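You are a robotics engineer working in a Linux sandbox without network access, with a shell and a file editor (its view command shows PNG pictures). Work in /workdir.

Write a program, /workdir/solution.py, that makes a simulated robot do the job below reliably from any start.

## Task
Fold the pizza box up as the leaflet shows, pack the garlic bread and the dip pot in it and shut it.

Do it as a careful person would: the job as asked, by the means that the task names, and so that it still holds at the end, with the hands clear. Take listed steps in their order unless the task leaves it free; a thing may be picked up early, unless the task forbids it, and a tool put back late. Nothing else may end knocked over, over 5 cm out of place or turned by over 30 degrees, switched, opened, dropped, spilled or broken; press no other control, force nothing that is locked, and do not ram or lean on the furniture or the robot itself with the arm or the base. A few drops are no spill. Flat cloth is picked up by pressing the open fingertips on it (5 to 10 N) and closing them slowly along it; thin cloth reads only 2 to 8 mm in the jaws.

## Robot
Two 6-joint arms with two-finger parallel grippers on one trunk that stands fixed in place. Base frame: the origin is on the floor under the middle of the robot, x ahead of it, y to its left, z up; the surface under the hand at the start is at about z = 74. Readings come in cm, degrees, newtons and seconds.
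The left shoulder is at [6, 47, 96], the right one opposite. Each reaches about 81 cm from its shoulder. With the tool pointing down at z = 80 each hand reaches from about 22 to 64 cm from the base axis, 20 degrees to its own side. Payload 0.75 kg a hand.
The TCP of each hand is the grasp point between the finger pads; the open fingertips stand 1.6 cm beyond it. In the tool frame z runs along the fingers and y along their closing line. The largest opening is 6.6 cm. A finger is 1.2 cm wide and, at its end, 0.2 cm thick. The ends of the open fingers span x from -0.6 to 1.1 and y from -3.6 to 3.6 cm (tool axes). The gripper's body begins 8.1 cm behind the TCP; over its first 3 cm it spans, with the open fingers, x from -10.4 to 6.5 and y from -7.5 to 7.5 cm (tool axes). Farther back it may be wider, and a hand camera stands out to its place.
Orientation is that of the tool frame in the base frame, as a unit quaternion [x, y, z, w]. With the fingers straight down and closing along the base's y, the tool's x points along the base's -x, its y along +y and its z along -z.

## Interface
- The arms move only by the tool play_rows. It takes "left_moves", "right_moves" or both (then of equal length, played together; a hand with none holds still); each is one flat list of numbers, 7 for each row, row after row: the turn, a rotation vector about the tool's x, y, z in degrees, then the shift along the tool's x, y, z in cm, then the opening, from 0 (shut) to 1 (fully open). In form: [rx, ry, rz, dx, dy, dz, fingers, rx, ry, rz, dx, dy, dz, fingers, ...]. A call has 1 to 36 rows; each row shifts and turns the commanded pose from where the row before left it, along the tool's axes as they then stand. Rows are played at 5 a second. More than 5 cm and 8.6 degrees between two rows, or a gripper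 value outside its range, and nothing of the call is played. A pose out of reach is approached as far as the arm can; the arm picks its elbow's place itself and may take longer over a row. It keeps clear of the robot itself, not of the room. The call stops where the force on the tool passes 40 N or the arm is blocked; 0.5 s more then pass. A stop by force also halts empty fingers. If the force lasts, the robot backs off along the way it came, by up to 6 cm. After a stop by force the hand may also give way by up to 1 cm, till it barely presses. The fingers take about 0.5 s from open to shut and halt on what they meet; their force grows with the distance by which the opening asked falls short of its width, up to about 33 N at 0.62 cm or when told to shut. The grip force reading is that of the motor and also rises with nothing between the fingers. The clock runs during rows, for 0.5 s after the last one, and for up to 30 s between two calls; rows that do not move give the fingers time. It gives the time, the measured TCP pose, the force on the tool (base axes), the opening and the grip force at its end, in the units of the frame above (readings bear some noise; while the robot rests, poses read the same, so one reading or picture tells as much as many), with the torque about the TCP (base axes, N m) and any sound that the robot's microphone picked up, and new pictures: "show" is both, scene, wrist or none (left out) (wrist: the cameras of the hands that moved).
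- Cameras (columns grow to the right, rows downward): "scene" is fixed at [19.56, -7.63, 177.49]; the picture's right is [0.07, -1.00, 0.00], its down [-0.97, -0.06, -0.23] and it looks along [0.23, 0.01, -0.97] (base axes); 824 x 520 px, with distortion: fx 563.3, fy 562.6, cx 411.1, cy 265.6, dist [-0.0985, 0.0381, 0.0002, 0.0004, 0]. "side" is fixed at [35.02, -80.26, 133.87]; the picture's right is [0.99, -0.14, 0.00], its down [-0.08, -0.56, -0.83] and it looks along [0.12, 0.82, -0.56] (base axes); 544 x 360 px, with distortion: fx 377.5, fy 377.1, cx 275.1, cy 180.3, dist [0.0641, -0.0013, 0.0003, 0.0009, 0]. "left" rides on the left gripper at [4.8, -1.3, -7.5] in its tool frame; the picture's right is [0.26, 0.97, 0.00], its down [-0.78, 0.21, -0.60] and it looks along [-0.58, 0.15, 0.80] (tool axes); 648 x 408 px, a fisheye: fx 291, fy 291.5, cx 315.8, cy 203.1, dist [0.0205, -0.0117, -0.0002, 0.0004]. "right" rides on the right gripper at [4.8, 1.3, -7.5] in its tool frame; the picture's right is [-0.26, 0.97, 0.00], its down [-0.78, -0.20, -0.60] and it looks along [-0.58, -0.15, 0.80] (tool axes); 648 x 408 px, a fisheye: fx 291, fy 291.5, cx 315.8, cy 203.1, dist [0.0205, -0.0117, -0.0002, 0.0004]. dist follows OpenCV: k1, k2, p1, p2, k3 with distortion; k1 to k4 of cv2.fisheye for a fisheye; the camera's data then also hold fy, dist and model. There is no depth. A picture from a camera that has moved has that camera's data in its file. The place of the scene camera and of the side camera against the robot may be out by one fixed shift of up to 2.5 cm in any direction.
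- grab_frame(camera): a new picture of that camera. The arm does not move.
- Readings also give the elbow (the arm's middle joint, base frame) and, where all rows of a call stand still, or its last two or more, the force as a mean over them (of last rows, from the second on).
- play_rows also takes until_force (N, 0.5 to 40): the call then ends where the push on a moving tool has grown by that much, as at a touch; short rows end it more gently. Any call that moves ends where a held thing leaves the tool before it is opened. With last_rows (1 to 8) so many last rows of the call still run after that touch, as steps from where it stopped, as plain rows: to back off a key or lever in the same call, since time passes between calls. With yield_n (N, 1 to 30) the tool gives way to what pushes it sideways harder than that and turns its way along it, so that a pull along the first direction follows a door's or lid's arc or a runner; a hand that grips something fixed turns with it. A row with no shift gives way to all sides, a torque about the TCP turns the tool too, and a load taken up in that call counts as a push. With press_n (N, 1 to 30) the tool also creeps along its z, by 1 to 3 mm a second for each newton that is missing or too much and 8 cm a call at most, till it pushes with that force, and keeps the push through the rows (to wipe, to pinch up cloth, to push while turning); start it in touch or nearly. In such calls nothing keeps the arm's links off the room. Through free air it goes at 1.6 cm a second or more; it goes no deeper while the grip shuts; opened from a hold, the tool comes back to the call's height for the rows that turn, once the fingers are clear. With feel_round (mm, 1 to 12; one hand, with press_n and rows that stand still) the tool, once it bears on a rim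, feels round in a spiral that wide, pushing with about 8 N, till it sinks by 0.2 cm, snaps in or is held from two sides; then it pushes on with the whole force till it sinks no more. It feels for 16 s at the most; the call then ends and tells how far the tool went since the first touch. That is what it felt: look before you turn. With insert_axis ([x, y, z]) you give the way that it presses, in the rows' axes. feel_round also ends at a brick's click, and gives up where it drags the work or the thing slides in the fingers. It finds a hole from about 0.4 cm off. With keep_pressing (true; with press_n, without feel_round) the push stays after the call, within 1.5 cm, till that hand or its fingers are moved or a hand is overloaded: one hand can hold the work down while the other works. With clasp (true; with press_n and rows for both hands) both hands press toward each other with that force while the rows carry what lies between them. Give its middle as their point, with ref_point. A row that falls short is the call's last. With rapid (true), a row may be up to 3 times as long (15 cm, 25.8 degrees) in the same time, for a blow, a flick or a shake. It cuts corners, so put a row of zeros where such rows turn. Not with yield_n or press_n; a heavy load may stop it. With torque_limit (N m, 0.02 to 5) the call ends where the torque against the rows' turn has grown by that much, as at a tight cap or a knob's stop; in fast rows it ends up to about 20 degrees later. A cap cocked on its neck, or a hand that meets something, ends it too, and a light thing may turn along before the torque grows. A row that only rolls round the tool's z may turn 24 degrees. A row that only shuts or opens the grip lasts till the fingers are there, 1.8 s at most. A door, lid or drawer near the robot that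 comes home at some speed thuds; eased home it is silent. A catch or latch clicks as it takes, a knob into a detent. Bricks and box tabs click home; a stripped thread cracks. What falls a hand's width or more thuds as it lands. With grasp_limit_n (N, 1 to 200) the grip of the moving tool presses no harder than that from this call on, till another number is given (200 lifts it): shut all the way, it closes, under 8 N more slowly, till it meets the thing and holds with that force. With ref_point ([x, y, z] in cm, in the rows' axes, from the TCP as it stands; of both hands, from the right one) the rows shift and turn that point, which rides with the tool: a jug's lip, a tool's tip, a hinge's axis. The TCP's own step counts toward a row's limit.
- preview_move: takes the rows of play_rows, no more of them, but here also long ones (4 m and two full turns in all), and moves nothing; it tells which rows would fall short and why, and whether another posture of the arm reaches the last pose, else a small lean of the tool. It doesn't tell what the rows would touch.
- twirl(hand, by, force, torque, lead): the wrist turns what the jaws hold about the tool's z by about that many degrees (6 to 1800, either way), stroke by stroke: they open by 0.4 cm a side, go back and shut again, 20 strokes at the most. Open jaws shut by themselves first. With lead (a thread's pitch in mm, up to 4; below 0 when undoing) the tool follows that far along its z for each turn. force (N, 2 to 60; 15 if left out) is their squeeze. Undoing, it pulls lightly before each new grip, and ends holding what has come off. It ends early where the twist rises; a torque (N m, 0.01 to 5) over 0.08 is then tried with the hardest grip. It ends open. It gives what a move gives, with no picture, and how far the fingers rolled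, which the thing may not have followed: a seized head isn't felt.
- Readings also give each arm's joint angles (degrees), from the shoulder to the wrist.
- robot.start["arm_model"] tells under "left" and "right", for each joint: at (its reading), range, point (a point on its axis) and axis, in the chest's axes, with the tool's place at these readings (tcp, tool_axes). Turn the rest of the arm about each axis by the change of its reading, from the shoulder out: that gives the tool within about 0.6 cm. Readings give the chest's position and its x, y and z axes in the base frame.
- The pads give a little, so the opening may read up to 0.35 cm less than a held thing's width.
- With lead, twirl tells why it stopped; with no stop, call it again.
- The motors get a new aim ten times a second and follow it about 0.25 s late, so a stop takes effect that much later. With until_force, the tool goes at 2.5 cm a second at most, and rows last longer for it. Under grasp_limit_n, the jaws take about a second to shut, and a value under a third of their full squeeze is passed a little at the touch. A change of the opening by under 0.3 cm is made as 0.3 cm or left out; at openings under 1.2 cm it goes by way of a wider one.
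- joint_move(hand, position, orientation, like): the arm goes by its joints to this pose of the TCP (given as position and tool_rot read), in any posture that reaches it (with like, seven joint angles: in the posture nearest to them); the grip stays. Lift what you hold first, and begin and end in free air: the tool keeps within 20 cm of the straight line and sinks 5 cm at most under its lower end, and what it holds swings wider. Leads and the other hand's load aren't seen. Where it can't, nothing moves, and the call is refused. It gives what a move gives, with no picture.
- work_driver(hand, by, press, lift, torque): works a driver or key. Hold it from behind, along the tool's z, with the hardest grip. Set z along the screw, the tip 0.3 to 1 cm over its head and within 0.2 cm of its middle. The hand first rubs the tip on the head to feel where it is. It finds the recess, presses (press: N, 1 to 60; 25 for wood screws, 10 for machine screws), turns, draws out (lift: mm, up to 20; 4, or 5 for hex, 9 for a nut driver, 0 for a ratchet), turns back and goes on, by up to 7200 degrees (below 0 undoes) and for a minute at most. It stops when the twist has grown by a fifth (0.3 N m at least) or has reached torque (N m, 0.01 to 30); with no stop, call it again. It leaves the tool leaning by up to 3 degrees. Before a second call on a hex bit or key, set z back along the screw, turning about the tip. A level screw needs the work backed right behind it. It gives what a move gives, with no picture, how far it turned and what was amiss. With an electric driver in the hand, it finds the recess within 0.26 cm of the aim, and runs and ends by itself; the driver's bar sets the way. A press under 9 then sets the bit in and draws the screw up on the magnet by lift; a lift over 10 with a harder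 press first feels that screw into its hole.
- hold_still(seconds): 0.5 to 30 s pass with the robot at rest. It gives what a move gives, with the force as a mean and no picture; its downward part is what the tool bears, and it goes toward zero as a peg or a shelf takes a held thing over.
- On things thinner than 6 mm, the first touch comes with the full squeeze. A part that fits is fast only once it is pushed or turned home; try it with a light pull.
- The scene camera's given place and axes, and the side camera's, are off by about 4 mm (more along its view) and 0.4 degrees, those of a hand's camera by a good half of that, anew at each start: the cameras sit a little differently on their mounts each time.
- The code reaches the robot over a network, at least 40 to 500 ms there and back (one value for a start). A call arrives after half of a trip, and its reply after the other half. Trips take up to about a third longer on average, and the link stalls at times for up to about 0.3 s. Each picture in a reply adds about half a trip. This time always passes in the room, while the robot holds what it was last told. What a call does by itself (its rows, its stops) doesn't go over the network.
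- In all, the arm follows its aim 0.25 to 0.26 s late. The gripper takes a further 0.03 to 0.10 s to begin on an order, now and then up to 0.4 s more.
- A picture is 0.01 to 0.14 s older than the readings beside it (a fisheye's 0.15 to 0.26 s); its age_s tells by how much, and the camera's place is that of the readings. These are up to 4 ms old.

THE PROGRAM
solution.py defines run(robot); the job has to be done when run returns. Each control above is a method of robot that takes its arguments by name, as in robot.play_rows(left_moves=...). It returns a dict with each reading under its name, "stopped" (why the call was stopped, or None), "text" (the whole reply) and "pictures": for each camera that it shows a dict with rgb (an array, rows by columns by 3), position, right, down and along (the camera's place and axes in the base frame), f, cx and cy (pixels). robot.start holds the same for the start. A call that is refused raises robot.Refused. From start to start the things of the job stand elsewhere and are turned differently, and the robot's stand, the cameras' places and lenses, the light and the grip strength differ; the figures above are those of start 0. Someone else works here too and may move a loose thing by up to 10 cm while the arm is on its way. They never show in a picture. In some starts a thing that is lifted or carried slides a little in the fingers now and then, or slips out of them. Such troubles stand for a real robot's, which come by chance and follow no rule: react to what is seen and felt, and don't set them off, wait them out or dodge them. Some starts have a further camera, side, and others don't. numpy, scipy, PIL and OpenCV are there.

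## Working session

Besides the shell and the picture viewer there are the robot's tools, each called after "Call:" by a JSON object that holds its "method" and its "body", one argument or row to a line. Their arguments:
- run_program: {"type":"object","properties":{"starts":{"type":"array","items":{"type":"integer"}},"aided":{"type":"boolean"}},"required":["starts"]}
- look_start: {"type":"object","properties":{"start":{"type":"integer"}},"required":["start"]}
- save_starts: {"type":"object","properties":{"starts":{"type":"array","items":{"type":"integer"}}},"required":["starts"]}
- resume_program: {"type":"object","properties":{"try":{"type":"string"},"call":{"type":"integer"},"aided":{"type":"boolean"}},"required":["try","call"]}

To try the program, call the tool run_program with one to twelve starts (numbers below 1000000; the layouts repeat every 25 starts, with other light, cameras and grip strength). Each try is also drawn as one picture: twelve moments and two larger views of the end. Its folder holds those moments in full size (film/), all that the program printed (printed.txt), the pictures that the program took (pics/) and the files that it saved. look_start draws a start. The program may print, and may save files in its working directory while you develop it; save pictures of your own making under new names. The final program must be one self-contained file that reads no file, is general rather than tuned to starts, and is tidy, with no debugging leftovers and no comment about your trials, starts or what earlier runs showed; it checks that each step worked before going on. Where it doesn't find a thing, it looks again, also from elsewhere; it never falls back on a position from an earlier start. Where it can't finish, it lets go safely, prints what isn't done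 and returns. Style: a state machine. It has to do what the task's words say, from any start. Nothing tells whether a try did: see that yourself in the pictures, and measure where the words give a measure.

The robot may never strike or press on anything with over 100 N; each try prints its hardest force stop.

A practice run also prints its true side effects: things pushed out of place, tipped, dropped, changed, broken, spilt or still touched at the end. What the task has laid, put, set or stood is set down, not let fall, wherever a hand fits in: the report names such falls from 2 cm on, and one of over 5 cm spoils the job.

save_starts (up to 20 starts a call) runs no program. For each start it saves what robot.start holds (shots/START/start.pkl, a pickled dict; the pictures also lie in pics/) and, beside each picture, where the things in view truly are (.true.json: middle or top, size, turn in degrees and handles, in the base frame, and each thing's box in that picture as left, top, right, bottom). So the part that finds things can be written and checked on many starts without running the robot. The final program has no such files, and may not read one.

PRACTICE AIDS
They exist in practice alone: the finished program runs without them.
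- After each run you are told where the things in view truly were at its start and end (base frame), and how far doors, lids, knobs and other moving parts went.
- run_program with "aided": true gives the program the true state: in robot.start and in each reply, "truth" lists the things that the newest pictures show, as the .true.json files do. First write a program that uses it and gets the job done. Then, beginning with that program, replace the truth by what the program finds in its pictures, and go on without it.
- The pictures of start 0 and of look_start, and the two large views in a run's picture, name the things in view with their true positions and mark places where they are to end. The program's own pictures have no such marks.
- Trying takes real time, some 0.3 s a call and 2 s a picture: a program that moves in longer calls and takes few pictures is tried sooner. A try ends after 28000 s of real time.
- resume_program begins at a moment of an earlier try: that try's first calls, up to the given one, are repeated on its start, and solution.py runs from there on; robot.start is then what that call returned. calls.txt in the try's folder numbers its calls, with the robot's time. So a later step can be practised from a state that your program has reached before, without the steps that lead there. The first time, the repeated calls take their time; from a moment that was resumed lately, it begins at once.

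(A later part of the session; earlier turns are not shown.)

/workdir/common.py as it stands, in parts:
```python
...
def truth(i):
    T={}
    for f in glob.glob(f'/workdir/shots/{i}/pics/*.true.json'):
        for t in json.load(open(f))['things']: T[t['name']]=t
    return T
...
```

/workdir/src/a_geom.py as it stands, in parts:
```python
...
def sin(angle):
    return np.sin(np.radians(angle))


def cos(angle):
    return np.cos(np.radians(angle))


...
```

Call:
{"method": "resume_program", "body": {
  "try": "039_start1",
  "call": 25,
  "aided": true
}}

```text
start 1: the program ran to its end; ended at 52 s after 12 calls; force stops 0; side effects: pizza box is still touched; picture: runs/074_start1/film.png
truly, at the start (base frame, cm): pizza box middle [38.6, -1.4, 74.1], turned 7.0 degrees; garlic bread middle [56.6, 39.3, 75.2], turned 115.0 degrees; pizza box inside top [38.5, -1.2, 74.3], turned 7.0 degrees; dip pot middle [41.4, -38.5, 75.1], turned 73.0 degrees; pizza box back wall middle [37.0, 10.6, 74.1], turned to -0.0 degrees (shut 90.0, open 0.0); pizza box left back ear middle [25.5, 9.0, 74.1], turned to 0.0 degrees (shut 90.0, open 0.0); pizza box lid middle [35.5, 22.1, 74.1], turned to 0.0 degrees (shut 90.0, open 0.0); pizza box left lid wing middle [24.9, 21.1, 74.1], turned to 0.0 degrees (shut 90.0, open 0.0); pizza box right back ear middle [48.5, 12.1, 74.1], turned to 0.0 degrees (shut 90.0, open 0.0); pizza box left side middle [27.0, -2.9, 74.1], turned to 0.0 degrees (shut 90.0, open 0.0); pizza box left front ear middle [28.7, -15.1, 74.1], turned to -0.0 degrees (shut 90.0, open 0.0); pizza box right lid wing middle [46.0, 23.8, 74.1], turned to 0.0 degrees (shut 90.0, open 0.0); pizza box front wall middle [40.1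, -13.4, 74.1], turned to -0.0 degrees (shut 90.0, open 0.0); pizza box wall top middle [40.5, -16.2, 74.1], turned to -0.0 degrees (shut 90.0, open 0.0); pizza box inner wall middle [40.9, -18.9, 74.1], turned to 0.0 degrees (shut 90.0, open 0.0); pizza box right side middle [50.1, 0.1, 74.1], turned to 0.0 degrees (shut 90.0, open 0.0)
truly, at the end (base frame, cm): pizza box middle [39.8, -7.6, 74.1], turned -18.0 degrees; garlic bread middle [56.6, 39.3, 75.2], turned 115.0 degrees; pizza box inside top [39.8, -7.4, 74.3], turned -18.0 degrees; dip pot middle [41.4, -38.5, 75.1], turned 73.0 degrees; pizza box left side middle [28.7, -4.0, 74.2], turned to 1.4 degrees (shut 90.0, open 0.0); pizza box left back ear middle [32.5, 7.5, 74.2], turned to 0.0 degrees (shut 90.0, open 0.0); pizza box back wall middle [43.5, 4.0, 74.2], turned to 0.0 degrees (shut 90.0, open 0.0); pizza box right side middle [50.8, -11.2, 74.2], turned to 0.0 degrees (shut 90.0, open 0.0); pizza box front wall middle [36.0, -19.1, 74.2], turned to 0.0 degrees (shut 90.0, open 0.0); pizza box right back ear middle [54.5, 0.3, 74.2], turned to 0.0 degrees (shut 90.0, open 0.0); pizza box left front ear middle [25.0, -15.6, 74.2], turned to 0.0 degrees (shut 90.0, open 0.0); pizza box wall top middle [35.2, -21.8, 74.2], turned to -0.0 degrees (shut 90.0, open 0.0); pizza box right front ear middle [47.0, -22.8, 74.2], turned to 0.0 degrees (shut 90.0, open 0.0); pizza box inner wall middle [34.3, -24.4, 74.2], turned to -0.0 degrees (shut 90.0, open 0.0); pizza box left lid wing middle [37.1, 18.6, 74.2], turned to 0.1 degrees (shut 90.0, open 0.0); pizza box lid middle [47.1, 15.0, 74.2], turned to -0.0 degrees (shut 90.0, open 0.0)
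truly, parts that move: pizza box back wall turns from 90 (shut) to 0 (open) degrees: -0 at the start, -0 to -0 on the way, 0 at the end; pizza box left back ear turns from 90 (shut) to 0 (open) degrees: 0 at the start, 0 to 0 on the way, 0 at the end; pizza box lid turns from 90 (shut) to 0 (open) degrees: 0 at the start, 0 to 0 on the way, -0 at the end; pizza box left lid wing turns from 90 (shut) to 0 (open) degrees: 0 at the start, 0 to 0.1 on the way, 0.1 at the end; pizza box right back ear turns from 90 (shut) to 0 (open) degrees: 0 at the start, 0 to 0 on the way, 0 at the end; pizza box left side turns from 90 (shut) to 0 (open) degrees: 0 at the start, 0 to 1.4 on the way, 1.4 at the end; pizza box left front ear turns from 90 (shut) to 0 (open) degrees: -0 at the start, -0 to -0 on the way, 0 at the end; pizza box right lid wing turns from 90 (shut) to 0 (open) degrees: 0 at the start, 0 to 0 on the way, 0 at the end
near [-0.0: 0.02 -0.11 F23] [-0.0: -0.01 -0.10 F26] [-0.0: -0.03 -0.13 F37] [1.4: -2.05 1.96 F10] [1.4: -2.70 3.45 F9] [1.4: -2.44 3.70 F8]  [1.4: 1.33 2.47 F20]
```

```bash
cd /workdir && cat > o7.py <<'E'
from common import *
for i in range(25):
    T=truth(i); b=T['pizza box']; c=np.array(b['centre'][:2]); y=b['yaw']; V=np.array([-np.sin(np.radians(y)),np.cos(np.radians(y))]); m=np.sign(V[1])
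    f=lambda k:np.round(T[k]['centre'][:2]) if k in T else '?'
    d=lambda s,vs:min((round(np.linalg.norm(c+v*V-[6,47*s])),v) for v in vs)
    print(i,np.round(c),round(y),'fore',d(-m,(-17,-12,-4,4)),'aft',d(m,(4,12,22,30)),'bread',f('garlic bread'),T.get('garlic bread',{}).get('yaw'),'pot',f('dip pot'),'leaf',f('leaflet'))
E
python3 o7.py
```

```text
0 [ 40. -10.] 8 fore (42, -17) aft (41, 30) bread [51. 33.] 118.0 pot [ 53. -38.] leaf ?
1 [39. -1.] 7 fore (45, -17) aft (34, 30) bread [57. 39.] 115.0 pot [ 41. -38.] leaf ?
2 [45.  6.] 171 fore (48, -17) aft (41, 30) bread [62. 32.] -174.0 pot [ 26. -38.] leaf ?
3 [41. -6.] 18 fore (48, -17) aft (35, 30) bread [49. 33.] -74.0 pot [ 39. -34.] leaf ?
4 [ 40. -23.] 29 fore (41, -4) aft (48, 30) bread [32. 27.] 151.0 pot [ 55. -51.] leaf ?
5 [42. -5.] 6 fore (46, -17) aft (40, 30) bread [26. 42.] -103.0 pot [ 34. -34.] leaf ?
6 [44.  1.] 6 fore (50, -17) aft (38, 30) bread [54. 48.] 93.0 pot [ 60. -33.] leaf ?
7 [50. -1.] -10 fore (51, -17) aft (53, 30) bread [37. 38.] -162.0 pot [ 56. -30.] leaf ?
8 [44.  7.] 178 fore (45, -17) aft (44, 30) bread [46. 41.] -121.0 pot [ 56. -36.] leaf ?
9 [42. -0.] 7 fore (49, -17) aft (37, 30) bread [65. 46.] 167.0 pot [ 51. -39.] leaf ?
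10 [45. -5.] 16 fore (51, -17) aft (39, 30) bread [56. 48.] -78.0 pot [ 67. -26.] leaf ?
11 [47.  4.] 158 fore (55, -17) aft (37, 30) bread [39. 40.] -121.0 pot [ 54. -34.] leaf ?
12 [39. 11.] 167 fore (42, -17) aft (39, 30) bread [61. 38.] 97.0 pot [ 40. -36.] leaf ?
13 [ 40. -12.] 42 fore (49, -4) aft (39, 30) bread [50. 32.] -12.0 pot [ 24. -31.] leaf ?
14 [48.  4.] -176 fore (48, -17) aft (49, 30) bread [52. 37.] 28.0 pot [ 44. -41.] leaf ?
15 [37.  5.] 170 fore (42, -17) aft (34, 30) bread [46. 53.] 23.0 pot [ 50. -29.] leaf ?
16 [36.  8.] -175 fore (36, -17) aft (41, 30) bread [43. 43.] 72.0 pot [ 27. -34.] leaf ?
17 [46.  7.] -10 fore (53, -17) aft (46, 30) bread [50. 56.] 111.0 pot [ 46. -28.] leaf ?
18 [45. -5.] 0 fore (46, -17) aft (45, 30) bread [39. 42.] -16.0 pot [ 28. -35.] leaf ?
19 [38. -2.] -26 fore (39, -17) aft (51, 22) bread [35. 45.] -87.0 pot [ 27. -33.] leaf ?
20 [40.  0.] 14 fore (49, -17) aft (32, 30) bread [48. 42.] 58.0 pot [ 44. -29.] leaf ?
21 [ 40. -17.] -13 fore (33, -17) aft (53, 30) bread [57. 31.] 162.0 pot [ 53. -49.] leaf ?
22 [39.  5.] 49 fore (61, -12) aft (25, 30) bread [37. 52.] 55.0 pot [ 27. -31.] leaf ?
23 [47. -8.] 19 fore (52, -17) aft (41, 30) bread [59. 31.] -9.0 pot [ 44. -40.] leaf ?
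24 [49. -4.] 5 fore (51, -17) aft (46, 30) bread [41. 42.] -24.0 pot [ 58. -31.] leaf ?
```

```bash
cd /workdir; ls; ls src dev; wc -l src/*.py; cat mk.sh; cat src/a_geom.py src/b_arm.py
```

```text
__pycache__
common.py
dev
fit9.pkl
ld.py
m1.png
mk.sh
o1.py
o2.py
o3.py
o4.py
o5.py
o6.py
o7.py
off.py
offl.py
pics
runs
shots
sim
solution.py
src
start0
dev:
a3.py
a4.py
a5.py
al.py
clear.py
e1.py
e2.py
e3.py
e4.py
e5.py
e6.py
f0.py
f1.py
fit0.py
g0.py
g1.py
g2.py
g3.py
g4.py
h0.py
h1.py
lib.py
t0.py
tools.py
x1.py
x10.py
x11.py
x12.py
x13.py
x14.py
x15.py
x16.py
x17.py
x18.py
x2.py
x3.py
x4.py
x5.py
x6.py
x7.py
x8.py
x9.py
y1.py
y2.py
y3.py

src:
a_geom.py
b_arm.py
c_see.py
d_box.py
f_act.py
   71 src/a_geom.py
  239 src/b_arm.py
  237 src/c_see.py
   64 src/d_box.py
  173 src/f_act.py
  784 total
#!/bin/bash
cd /workdir; cat src/[a-f]_*.py dev/tools.py dev/e4.py dev/t0.py "$@" > solution.py; python3 -m py_compile solution.py
"""Folds the pizza box, packs the garlic bread and the dip pot in it and shuts it.

Lengths are in cm, angles in degrees, forces in N.
"""
import re

import cv2
import numpy as np
from scipy.ndimage import map_coordinates
from scipy.optimize import least_squares
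from scipy.spatial.transform import Rotation

X, Y, Z = np.eye(3)
HANDS = ("left", "right")
TABLE = 74.0
OPENING = 6.6
TIP = np.array([0.36, 0.0, 1.69])    # middle of the fingers' ends, in tool axes
TIP_HALF_WIDTH = 0.52


class Failed(Exception):
    """A step could not be done."""


# ---------------------------------------------------------------- geometry

def unit(v):
    v = np.asarray(v, float)
    return v / np.linalg.norm(v)


def cross(a, b):
    return np.array([a[1] * b[2] - a[2] * b[1], a[2] * b[0] - a[0] * b[2], a[0] * b[1] - a[1] * b[0]])


def turn(vector):
    """Rotation matrix of a rotation vector."""
    return cv2.Rodrigues(np.radians(np.asarray(vector, float)))[0]


def turn_vector(matrix):
    return np.degrees(Rotation.from_matrix(matrix).as_rotvec())


def sin(angle):
    return np.sin(np.radians(angle))


def cos(angle):
    return np.cos(np.radians(angle))


def tan(angle):
    return np.tan(np.radians(angle))


def tool_axes(z, x):
    """Tool orientation with the fingers along z and the hand camera towards x."""
    z = unit(z)
    x = unit(x - np.dot(x, z) * z)
    return np.stack([x, cross(z, x), z], 1)


def leaning(angle, way, x):
    """Fingers down, with the gripper's body leaning the given way."""
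    return tool_axes(-Z - tan(angle) * unit(way), x)


DOWN = tool_axes(-Z, -X)


# ---------------------------------------------------------------- arms

JOINTS = [0, 1, 3, 4, 5, 6]                                   # the entries of a joint reading that move
STIFFNESS = np.radians([165.0, 180.0, 380.0, 42.0, 110.0, 20.0])   # N m per degree
FRICTION = np.array([0.15, 0.43, 0.40, 0.20, 0.30, 0.24])     # lag of an unloaded joint
FRICTION_PER_LOAD = np.array([0.0, 0.09, 0.0, 0.0, 0.0, 0.0])
SAG_PER_LOAD = np.array([0.0, -0.18, -0.11, -1.0, -0.4, 0.0])


class Kinematics:
    def __init__(self, model, chest):
        self.zero = np.array(model["at"])[JOINTS]
        self.points = np.array(model["point"])[JOINTS] + chest
        self.axes = np.array([unit(model["axis"][j]) for j in JOINTS])
        self.limits = np.array(model["range"])[JOINTS]
        self.tcp = np.array(model["tcp"]) + chest
        self.tool = Rotation.from_matrix(np.array(model["tool_axes"]).T).as_matrix()

    def chain(self, q):
        """TCP, tool axes, and a point and the axis of each joint."""
        R, t, points, axes = np.eye(3), np.zeros(3), [], []
        for axis, point, change in zip(self.axes, self.points, q - self.zero):
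            points.append(R @ point + t)
            axes.append(R @ axis)
            S = turn(axis * change)
            t, R = t + R @ (point - S @ point), R @ S
        return R @ self.tcp + t, R @ self.tool, np.array(points), np.array(axes)

    def pose(self, q):
        return self.chain(q)[:2]

    def solve(self, p, R, q):
        """Joint angles near q for a TCP pose, or None."""
        for _ in range(40):
            at, S, points, axes = self.chain(q)
            error = np.r_[p - at, 20 * np.radians(turn_vector(R @ S.T))]
            if np.linalg.norm(error) < 0.003:
                inside = np.all((q > self.limits[:, 0] + 1) & (q < self.limits[:, 1] - 1))
                return q if inside else None
            J = np.c_[np.cross(axes, at - points), 20 * axes].T
            step = np.degrees(np.linalg.solve(J.T @ J + 0.05 * np.eye(6), J.T @ error))
            q = q + step * min(1.0, 15 / np.abs(step).max())
        return None

    def torques(self, q, force):
        """Joint torques of the arm's own weight, and those that give a force at the fingertips."""
        p, R, points, axes = self.chain(q)
        masses = (((points[1] + points[2]) / 2, 7.8, 2), ((points[2] + points[4]) / 2, 6.9, 3), (p - 11 * R[:, 2], 8.8, 6))
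        weight = np.zeros(6)
        for place, newtons, carried in masses:
            weight[:carried] -= newtons * np.cross(axes, place - points)[:carried, 2] / 100
        return weight, np.cross(axes, p + R @ TIP - points) @ force / 100


class Pose:
    """A goal of a hand: where the middle of the fingertips is, the tool axes, the opening and the push."""

    def __init__(self, tip, R, width, force=(0, 0, 0)):
        self.tip, self.R, self.width, self.force = np.asarray(tip, float), R, width, np.asarray(force, float)

    def but(self, by=(0, 0, 0), **changes):
        fields = dict(tip=self.tip + by, R=self.R, width=self.width, force=self.force)
        return Pose(**{**fields, **changes})

    def towards(self, other, t):
        R = self.R @ turn(t * turn_vector(self.R.T @ other.R))
        return Pose(self.tip + t * (other.tip - self.tip), R, self.width + t * (other.width - self.width),
                    self.force + t * (other.force - self.force))


class Arm:
    """One arm: takes true fingertip poses and makes up for joint offsets, sag and friction."""

    def __init__(self, name, start):
        self.name = name
        self.side = 1 if name == "left" else -1
        self.kin = Kinematics(start["arm_model"][name], np.array(start["chest position"]))
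        self.offset = np.zeros(6)        # true joint angles less their readings
        self.trim = np.zeros((2, 6))     # learnt extra lag, running backwards and forwards
        self.way = np.ones(6)
        self.read(start)
        self.rest()

    def read(self, reply):
        self.q = np.array(reply[self.name + "_joint angles"])[JOINTS]
        self.width = reply[self.name + "_gripper_width"]
        self.reading = (np.array(reply[self.name + "_position"]),
                        Rotation.from_quat(reply[self.name + "_tool_rot"]).as_matrix())

    def rest(self):
        """Take the present place as goal and command."""
        self.command, self.aim, self.sent, self.goal = self.reading, self.q, self.q, self.now()

    def now(self):
        p, R = self.kin.pose(self.q + self.offset)
        return Pose(p + R @ TIP, R, self.width)

    def joints_for(self, pose, near):
        q = self.kin.solve(pose.tip - pose.R @ TIP, pose.R, near + self.offset)
        return None if q is None else q - self.offset

    def lag(self, q, way, force):
        """How far the command must lead the joints."""
        weight, push = self.kin.torques(q, force)
        friction = (FRICTION + FRICTION_PER_LOAD * np.abs(weight)) * way + (self.trim[1] - self.trim[0]) * way / 2
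        return friction + SAG_PER_LOAD * weight + self.trim.mean(0) + push / STIFFNESS

    def strained(self, q, force):
        """Joint angles with the little that a push moves them on."""
        return q + 0.25 * self.kin.torques(q, force)[1] / STIFFNESS

    def path(self, waypoints, step, swing):
        poses, last = [], self.goal
        for goal in waypoints:
            size = max(np.linalg.norm(goal.tip - last.tip) / step, np.linalg.norm(turn_vector(last.R.T @ goal.R)) / swing)
            n = max(1, int(np.ceil(size - 1e-6)))
            poses += [last.towards(goal, (i + 1) / n) for i in range(n)]
            last = goal
        return poses

    def plan(self, poses):
        """For each pose: itself, its joint angles, the joints' directions and the angles to ask for."""
        rows, q, way, turned_at = [], self.aim, self.way, self.strained(self.aim, self.goal.force)
        for pose in poses:
            q = self.joints_for(pose, q)
            if q is None:
                raise Failed(f"the {self.name} hand does not reach {np.round(pose.tip, 1)}")
            at = self.strained(q, pose.force)
            way = np.where((at - turned_at) * way < -0.08, -way, way)
            turned_at = np.where((at - turned_at) * way > 0, at, turned_at)
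            rows.append((pose, q, way, q + self.lag(q, way, pose.force)))
        return rows

    def learn(self, before):
        """After a move through free air: note how far each joint that moved has lagged."""
        moved = (self.q - before) * self.way > 0.25
        surprise = np.clip(self.sent - self.q - self.lag(self.aim, self.way, np.zeros(3)), -0.8, 0.8)
        gain = np.array([0.5, 0.8, 0.7, 0.4, 0.4, 0.4])
        for row, sign in enumerate((-1, 1)):
            self.trim[row] += moved * gain * surprise * np.where(self.way == sign, 1.0, 0.3)


class Rig:
    """Both arms and the cameras."""

    def __init__(self, robot):
        self.robot = robot
        self.arms = {name: Arm(name, robot.start) for name in HANDS}
        self.cameras = list(robot.start["pictures"])
        self.heard = ""

    def take(self, reply):
        for arm in self.arms.values():
            arm.read(reply)
        self.heard += reply["text"]
        return reply

    def jump(self, arm, pose):
        """Go by the joints; this also tells the exact commanded pose."""
        p = pose.tip - pose.R @ TIP
        self.take(self.robot.joint_move(hand=arm.name, position=p.tolist(),
                                        orientation=Rotation.from_matrix(pose.R).as_quat().tolist()))
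        arm.rest()
        arm.command, arm.goal.width = (p, pose.R), arm.width

    def move(self, paths, step=3.5, swing=7.5, free=False, **options):
        """Play the waypoints of one or both arms together. False if the robot stopped on the way."""
        plans = {arm: arm.plan(arm.path(way, step, swing)) for arm, way in paths.items()}
        return self.play(plans, free, options)

    def play(self, plans, free, options):
        count = max(len(plan) for plan in plans.values())
        rows, commands = [], {arm: arm.command for arm in plans}
        for i in range(count):
            steps = {arm: plan[min(i, len(plan) - 1)] for arm, plan in plans.items()}
            ends = {arm: arm.kin.pose(step[3]) for arm, step in steps.items()}
            shifts = {arm: ends[arm][0] - commands[arm][0] for arm in plans}
            turns = {arm: turn_vector(commands[arm][1].T @ ends[arm][1]) for arm in plans}
            parts = 1 + int(max(max(np.linalg.norm(shifts[a]) / 4.9, np.linalg.norm(turns[a]) / 8.5) for a in plans))
            for _ in range(parts):
                row = {}
                for arm, step in steps.items():
                    p, R = commands[arm]
                    opening = min(1.0, max(0.0, step[0].width / OPENING))
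                    commands[arm] = (p + shifts[arm] / parts, R @ turn(turns[arm] / parts))
                    row[arm] = ([*(turns[arm] / parts), *(R.T @ shifts[arm] / parts), opening], step, commands[arm])
                rows.append(row)
        before = {arm: arm.q for arm in plans}
        for first in range(0, len(rows), 36):
            chunk = rows[first:first + 36]
            moves = {arm.name + "_moves": [float(v) for row in chunk for v in row[arm][0]] for arm in plans}
            reply = self.take(self.robot.play_rows(**moves, **options))
            stop = reply["stopped"] and re.search(r"row (\d+)", reply["stopped"])
            last = chunk[min(int(stop.group(1)), len(chunk)) - 1] if stop else chunk[-1]
            for arm in plans:
                (arm.goal, arm.aim, arm.way, arm.sent), arm.command = last[arm][1:]
            if reply["stopped"] or "out of reach" in reply["text"]:
                self.stopped(reply["stopped"] or "out of reach")
                return False
        if free:
            for arm in plans:
                arm.learn(before[arm])
        return True

    def stopped(self, why):
        print("stopped:", why)
        if "reach" in why:
            raise Failed(why)
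        for arm in self.arms.values():
            width = arm.goal.width
            arm.rest()
            arm.goal.width = width

    def settle(self, *arms, within=0.12):
        """In free air: correct what is left of the error."""
        for _ in range(3):
            plans = {}
            for arm in arms:
                if np.linalg.norm(arm.now().tip - arm.goal.tip) > within:
                    error = arm.aim - arm.q
                    way = np.where(np.abs(error) > 0.11, np.sign(error), arm.way)
                    sent = np.where(way == arm.way, arm.sent + error * (error * way > 0.06), arm.aim + arm.lag(arm.aim, way, np.zeros(3)))
                    plans[arm] = [(arm.goal, arm.aim, way, sent)]
            if not plans:
                break
            self.play(plans, True, {})

    def press(self, arm, force):
        """Push from where the tool touches. Friction is only partly made up for: it counts toward the force stop."""
        way = 0.6 * np.sign(arm.kin.torques(arm.q, force)[1])
        goal = arm.now().but(force=force, width=arm.goal.width)
        rows = [(goal, arm.q, np.sign(way), arm.q + arm.lag(arm.q, way * k, force * k)) for k in (0.6, 1.0)]
        return self.play({arm: rows}, False, {})

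    def picture(self, camera):
        picture = self.robot.grab_frame(camera=camera)["pictures"][camera]
        return View(camera, picture, self.arms.get(camera))
```

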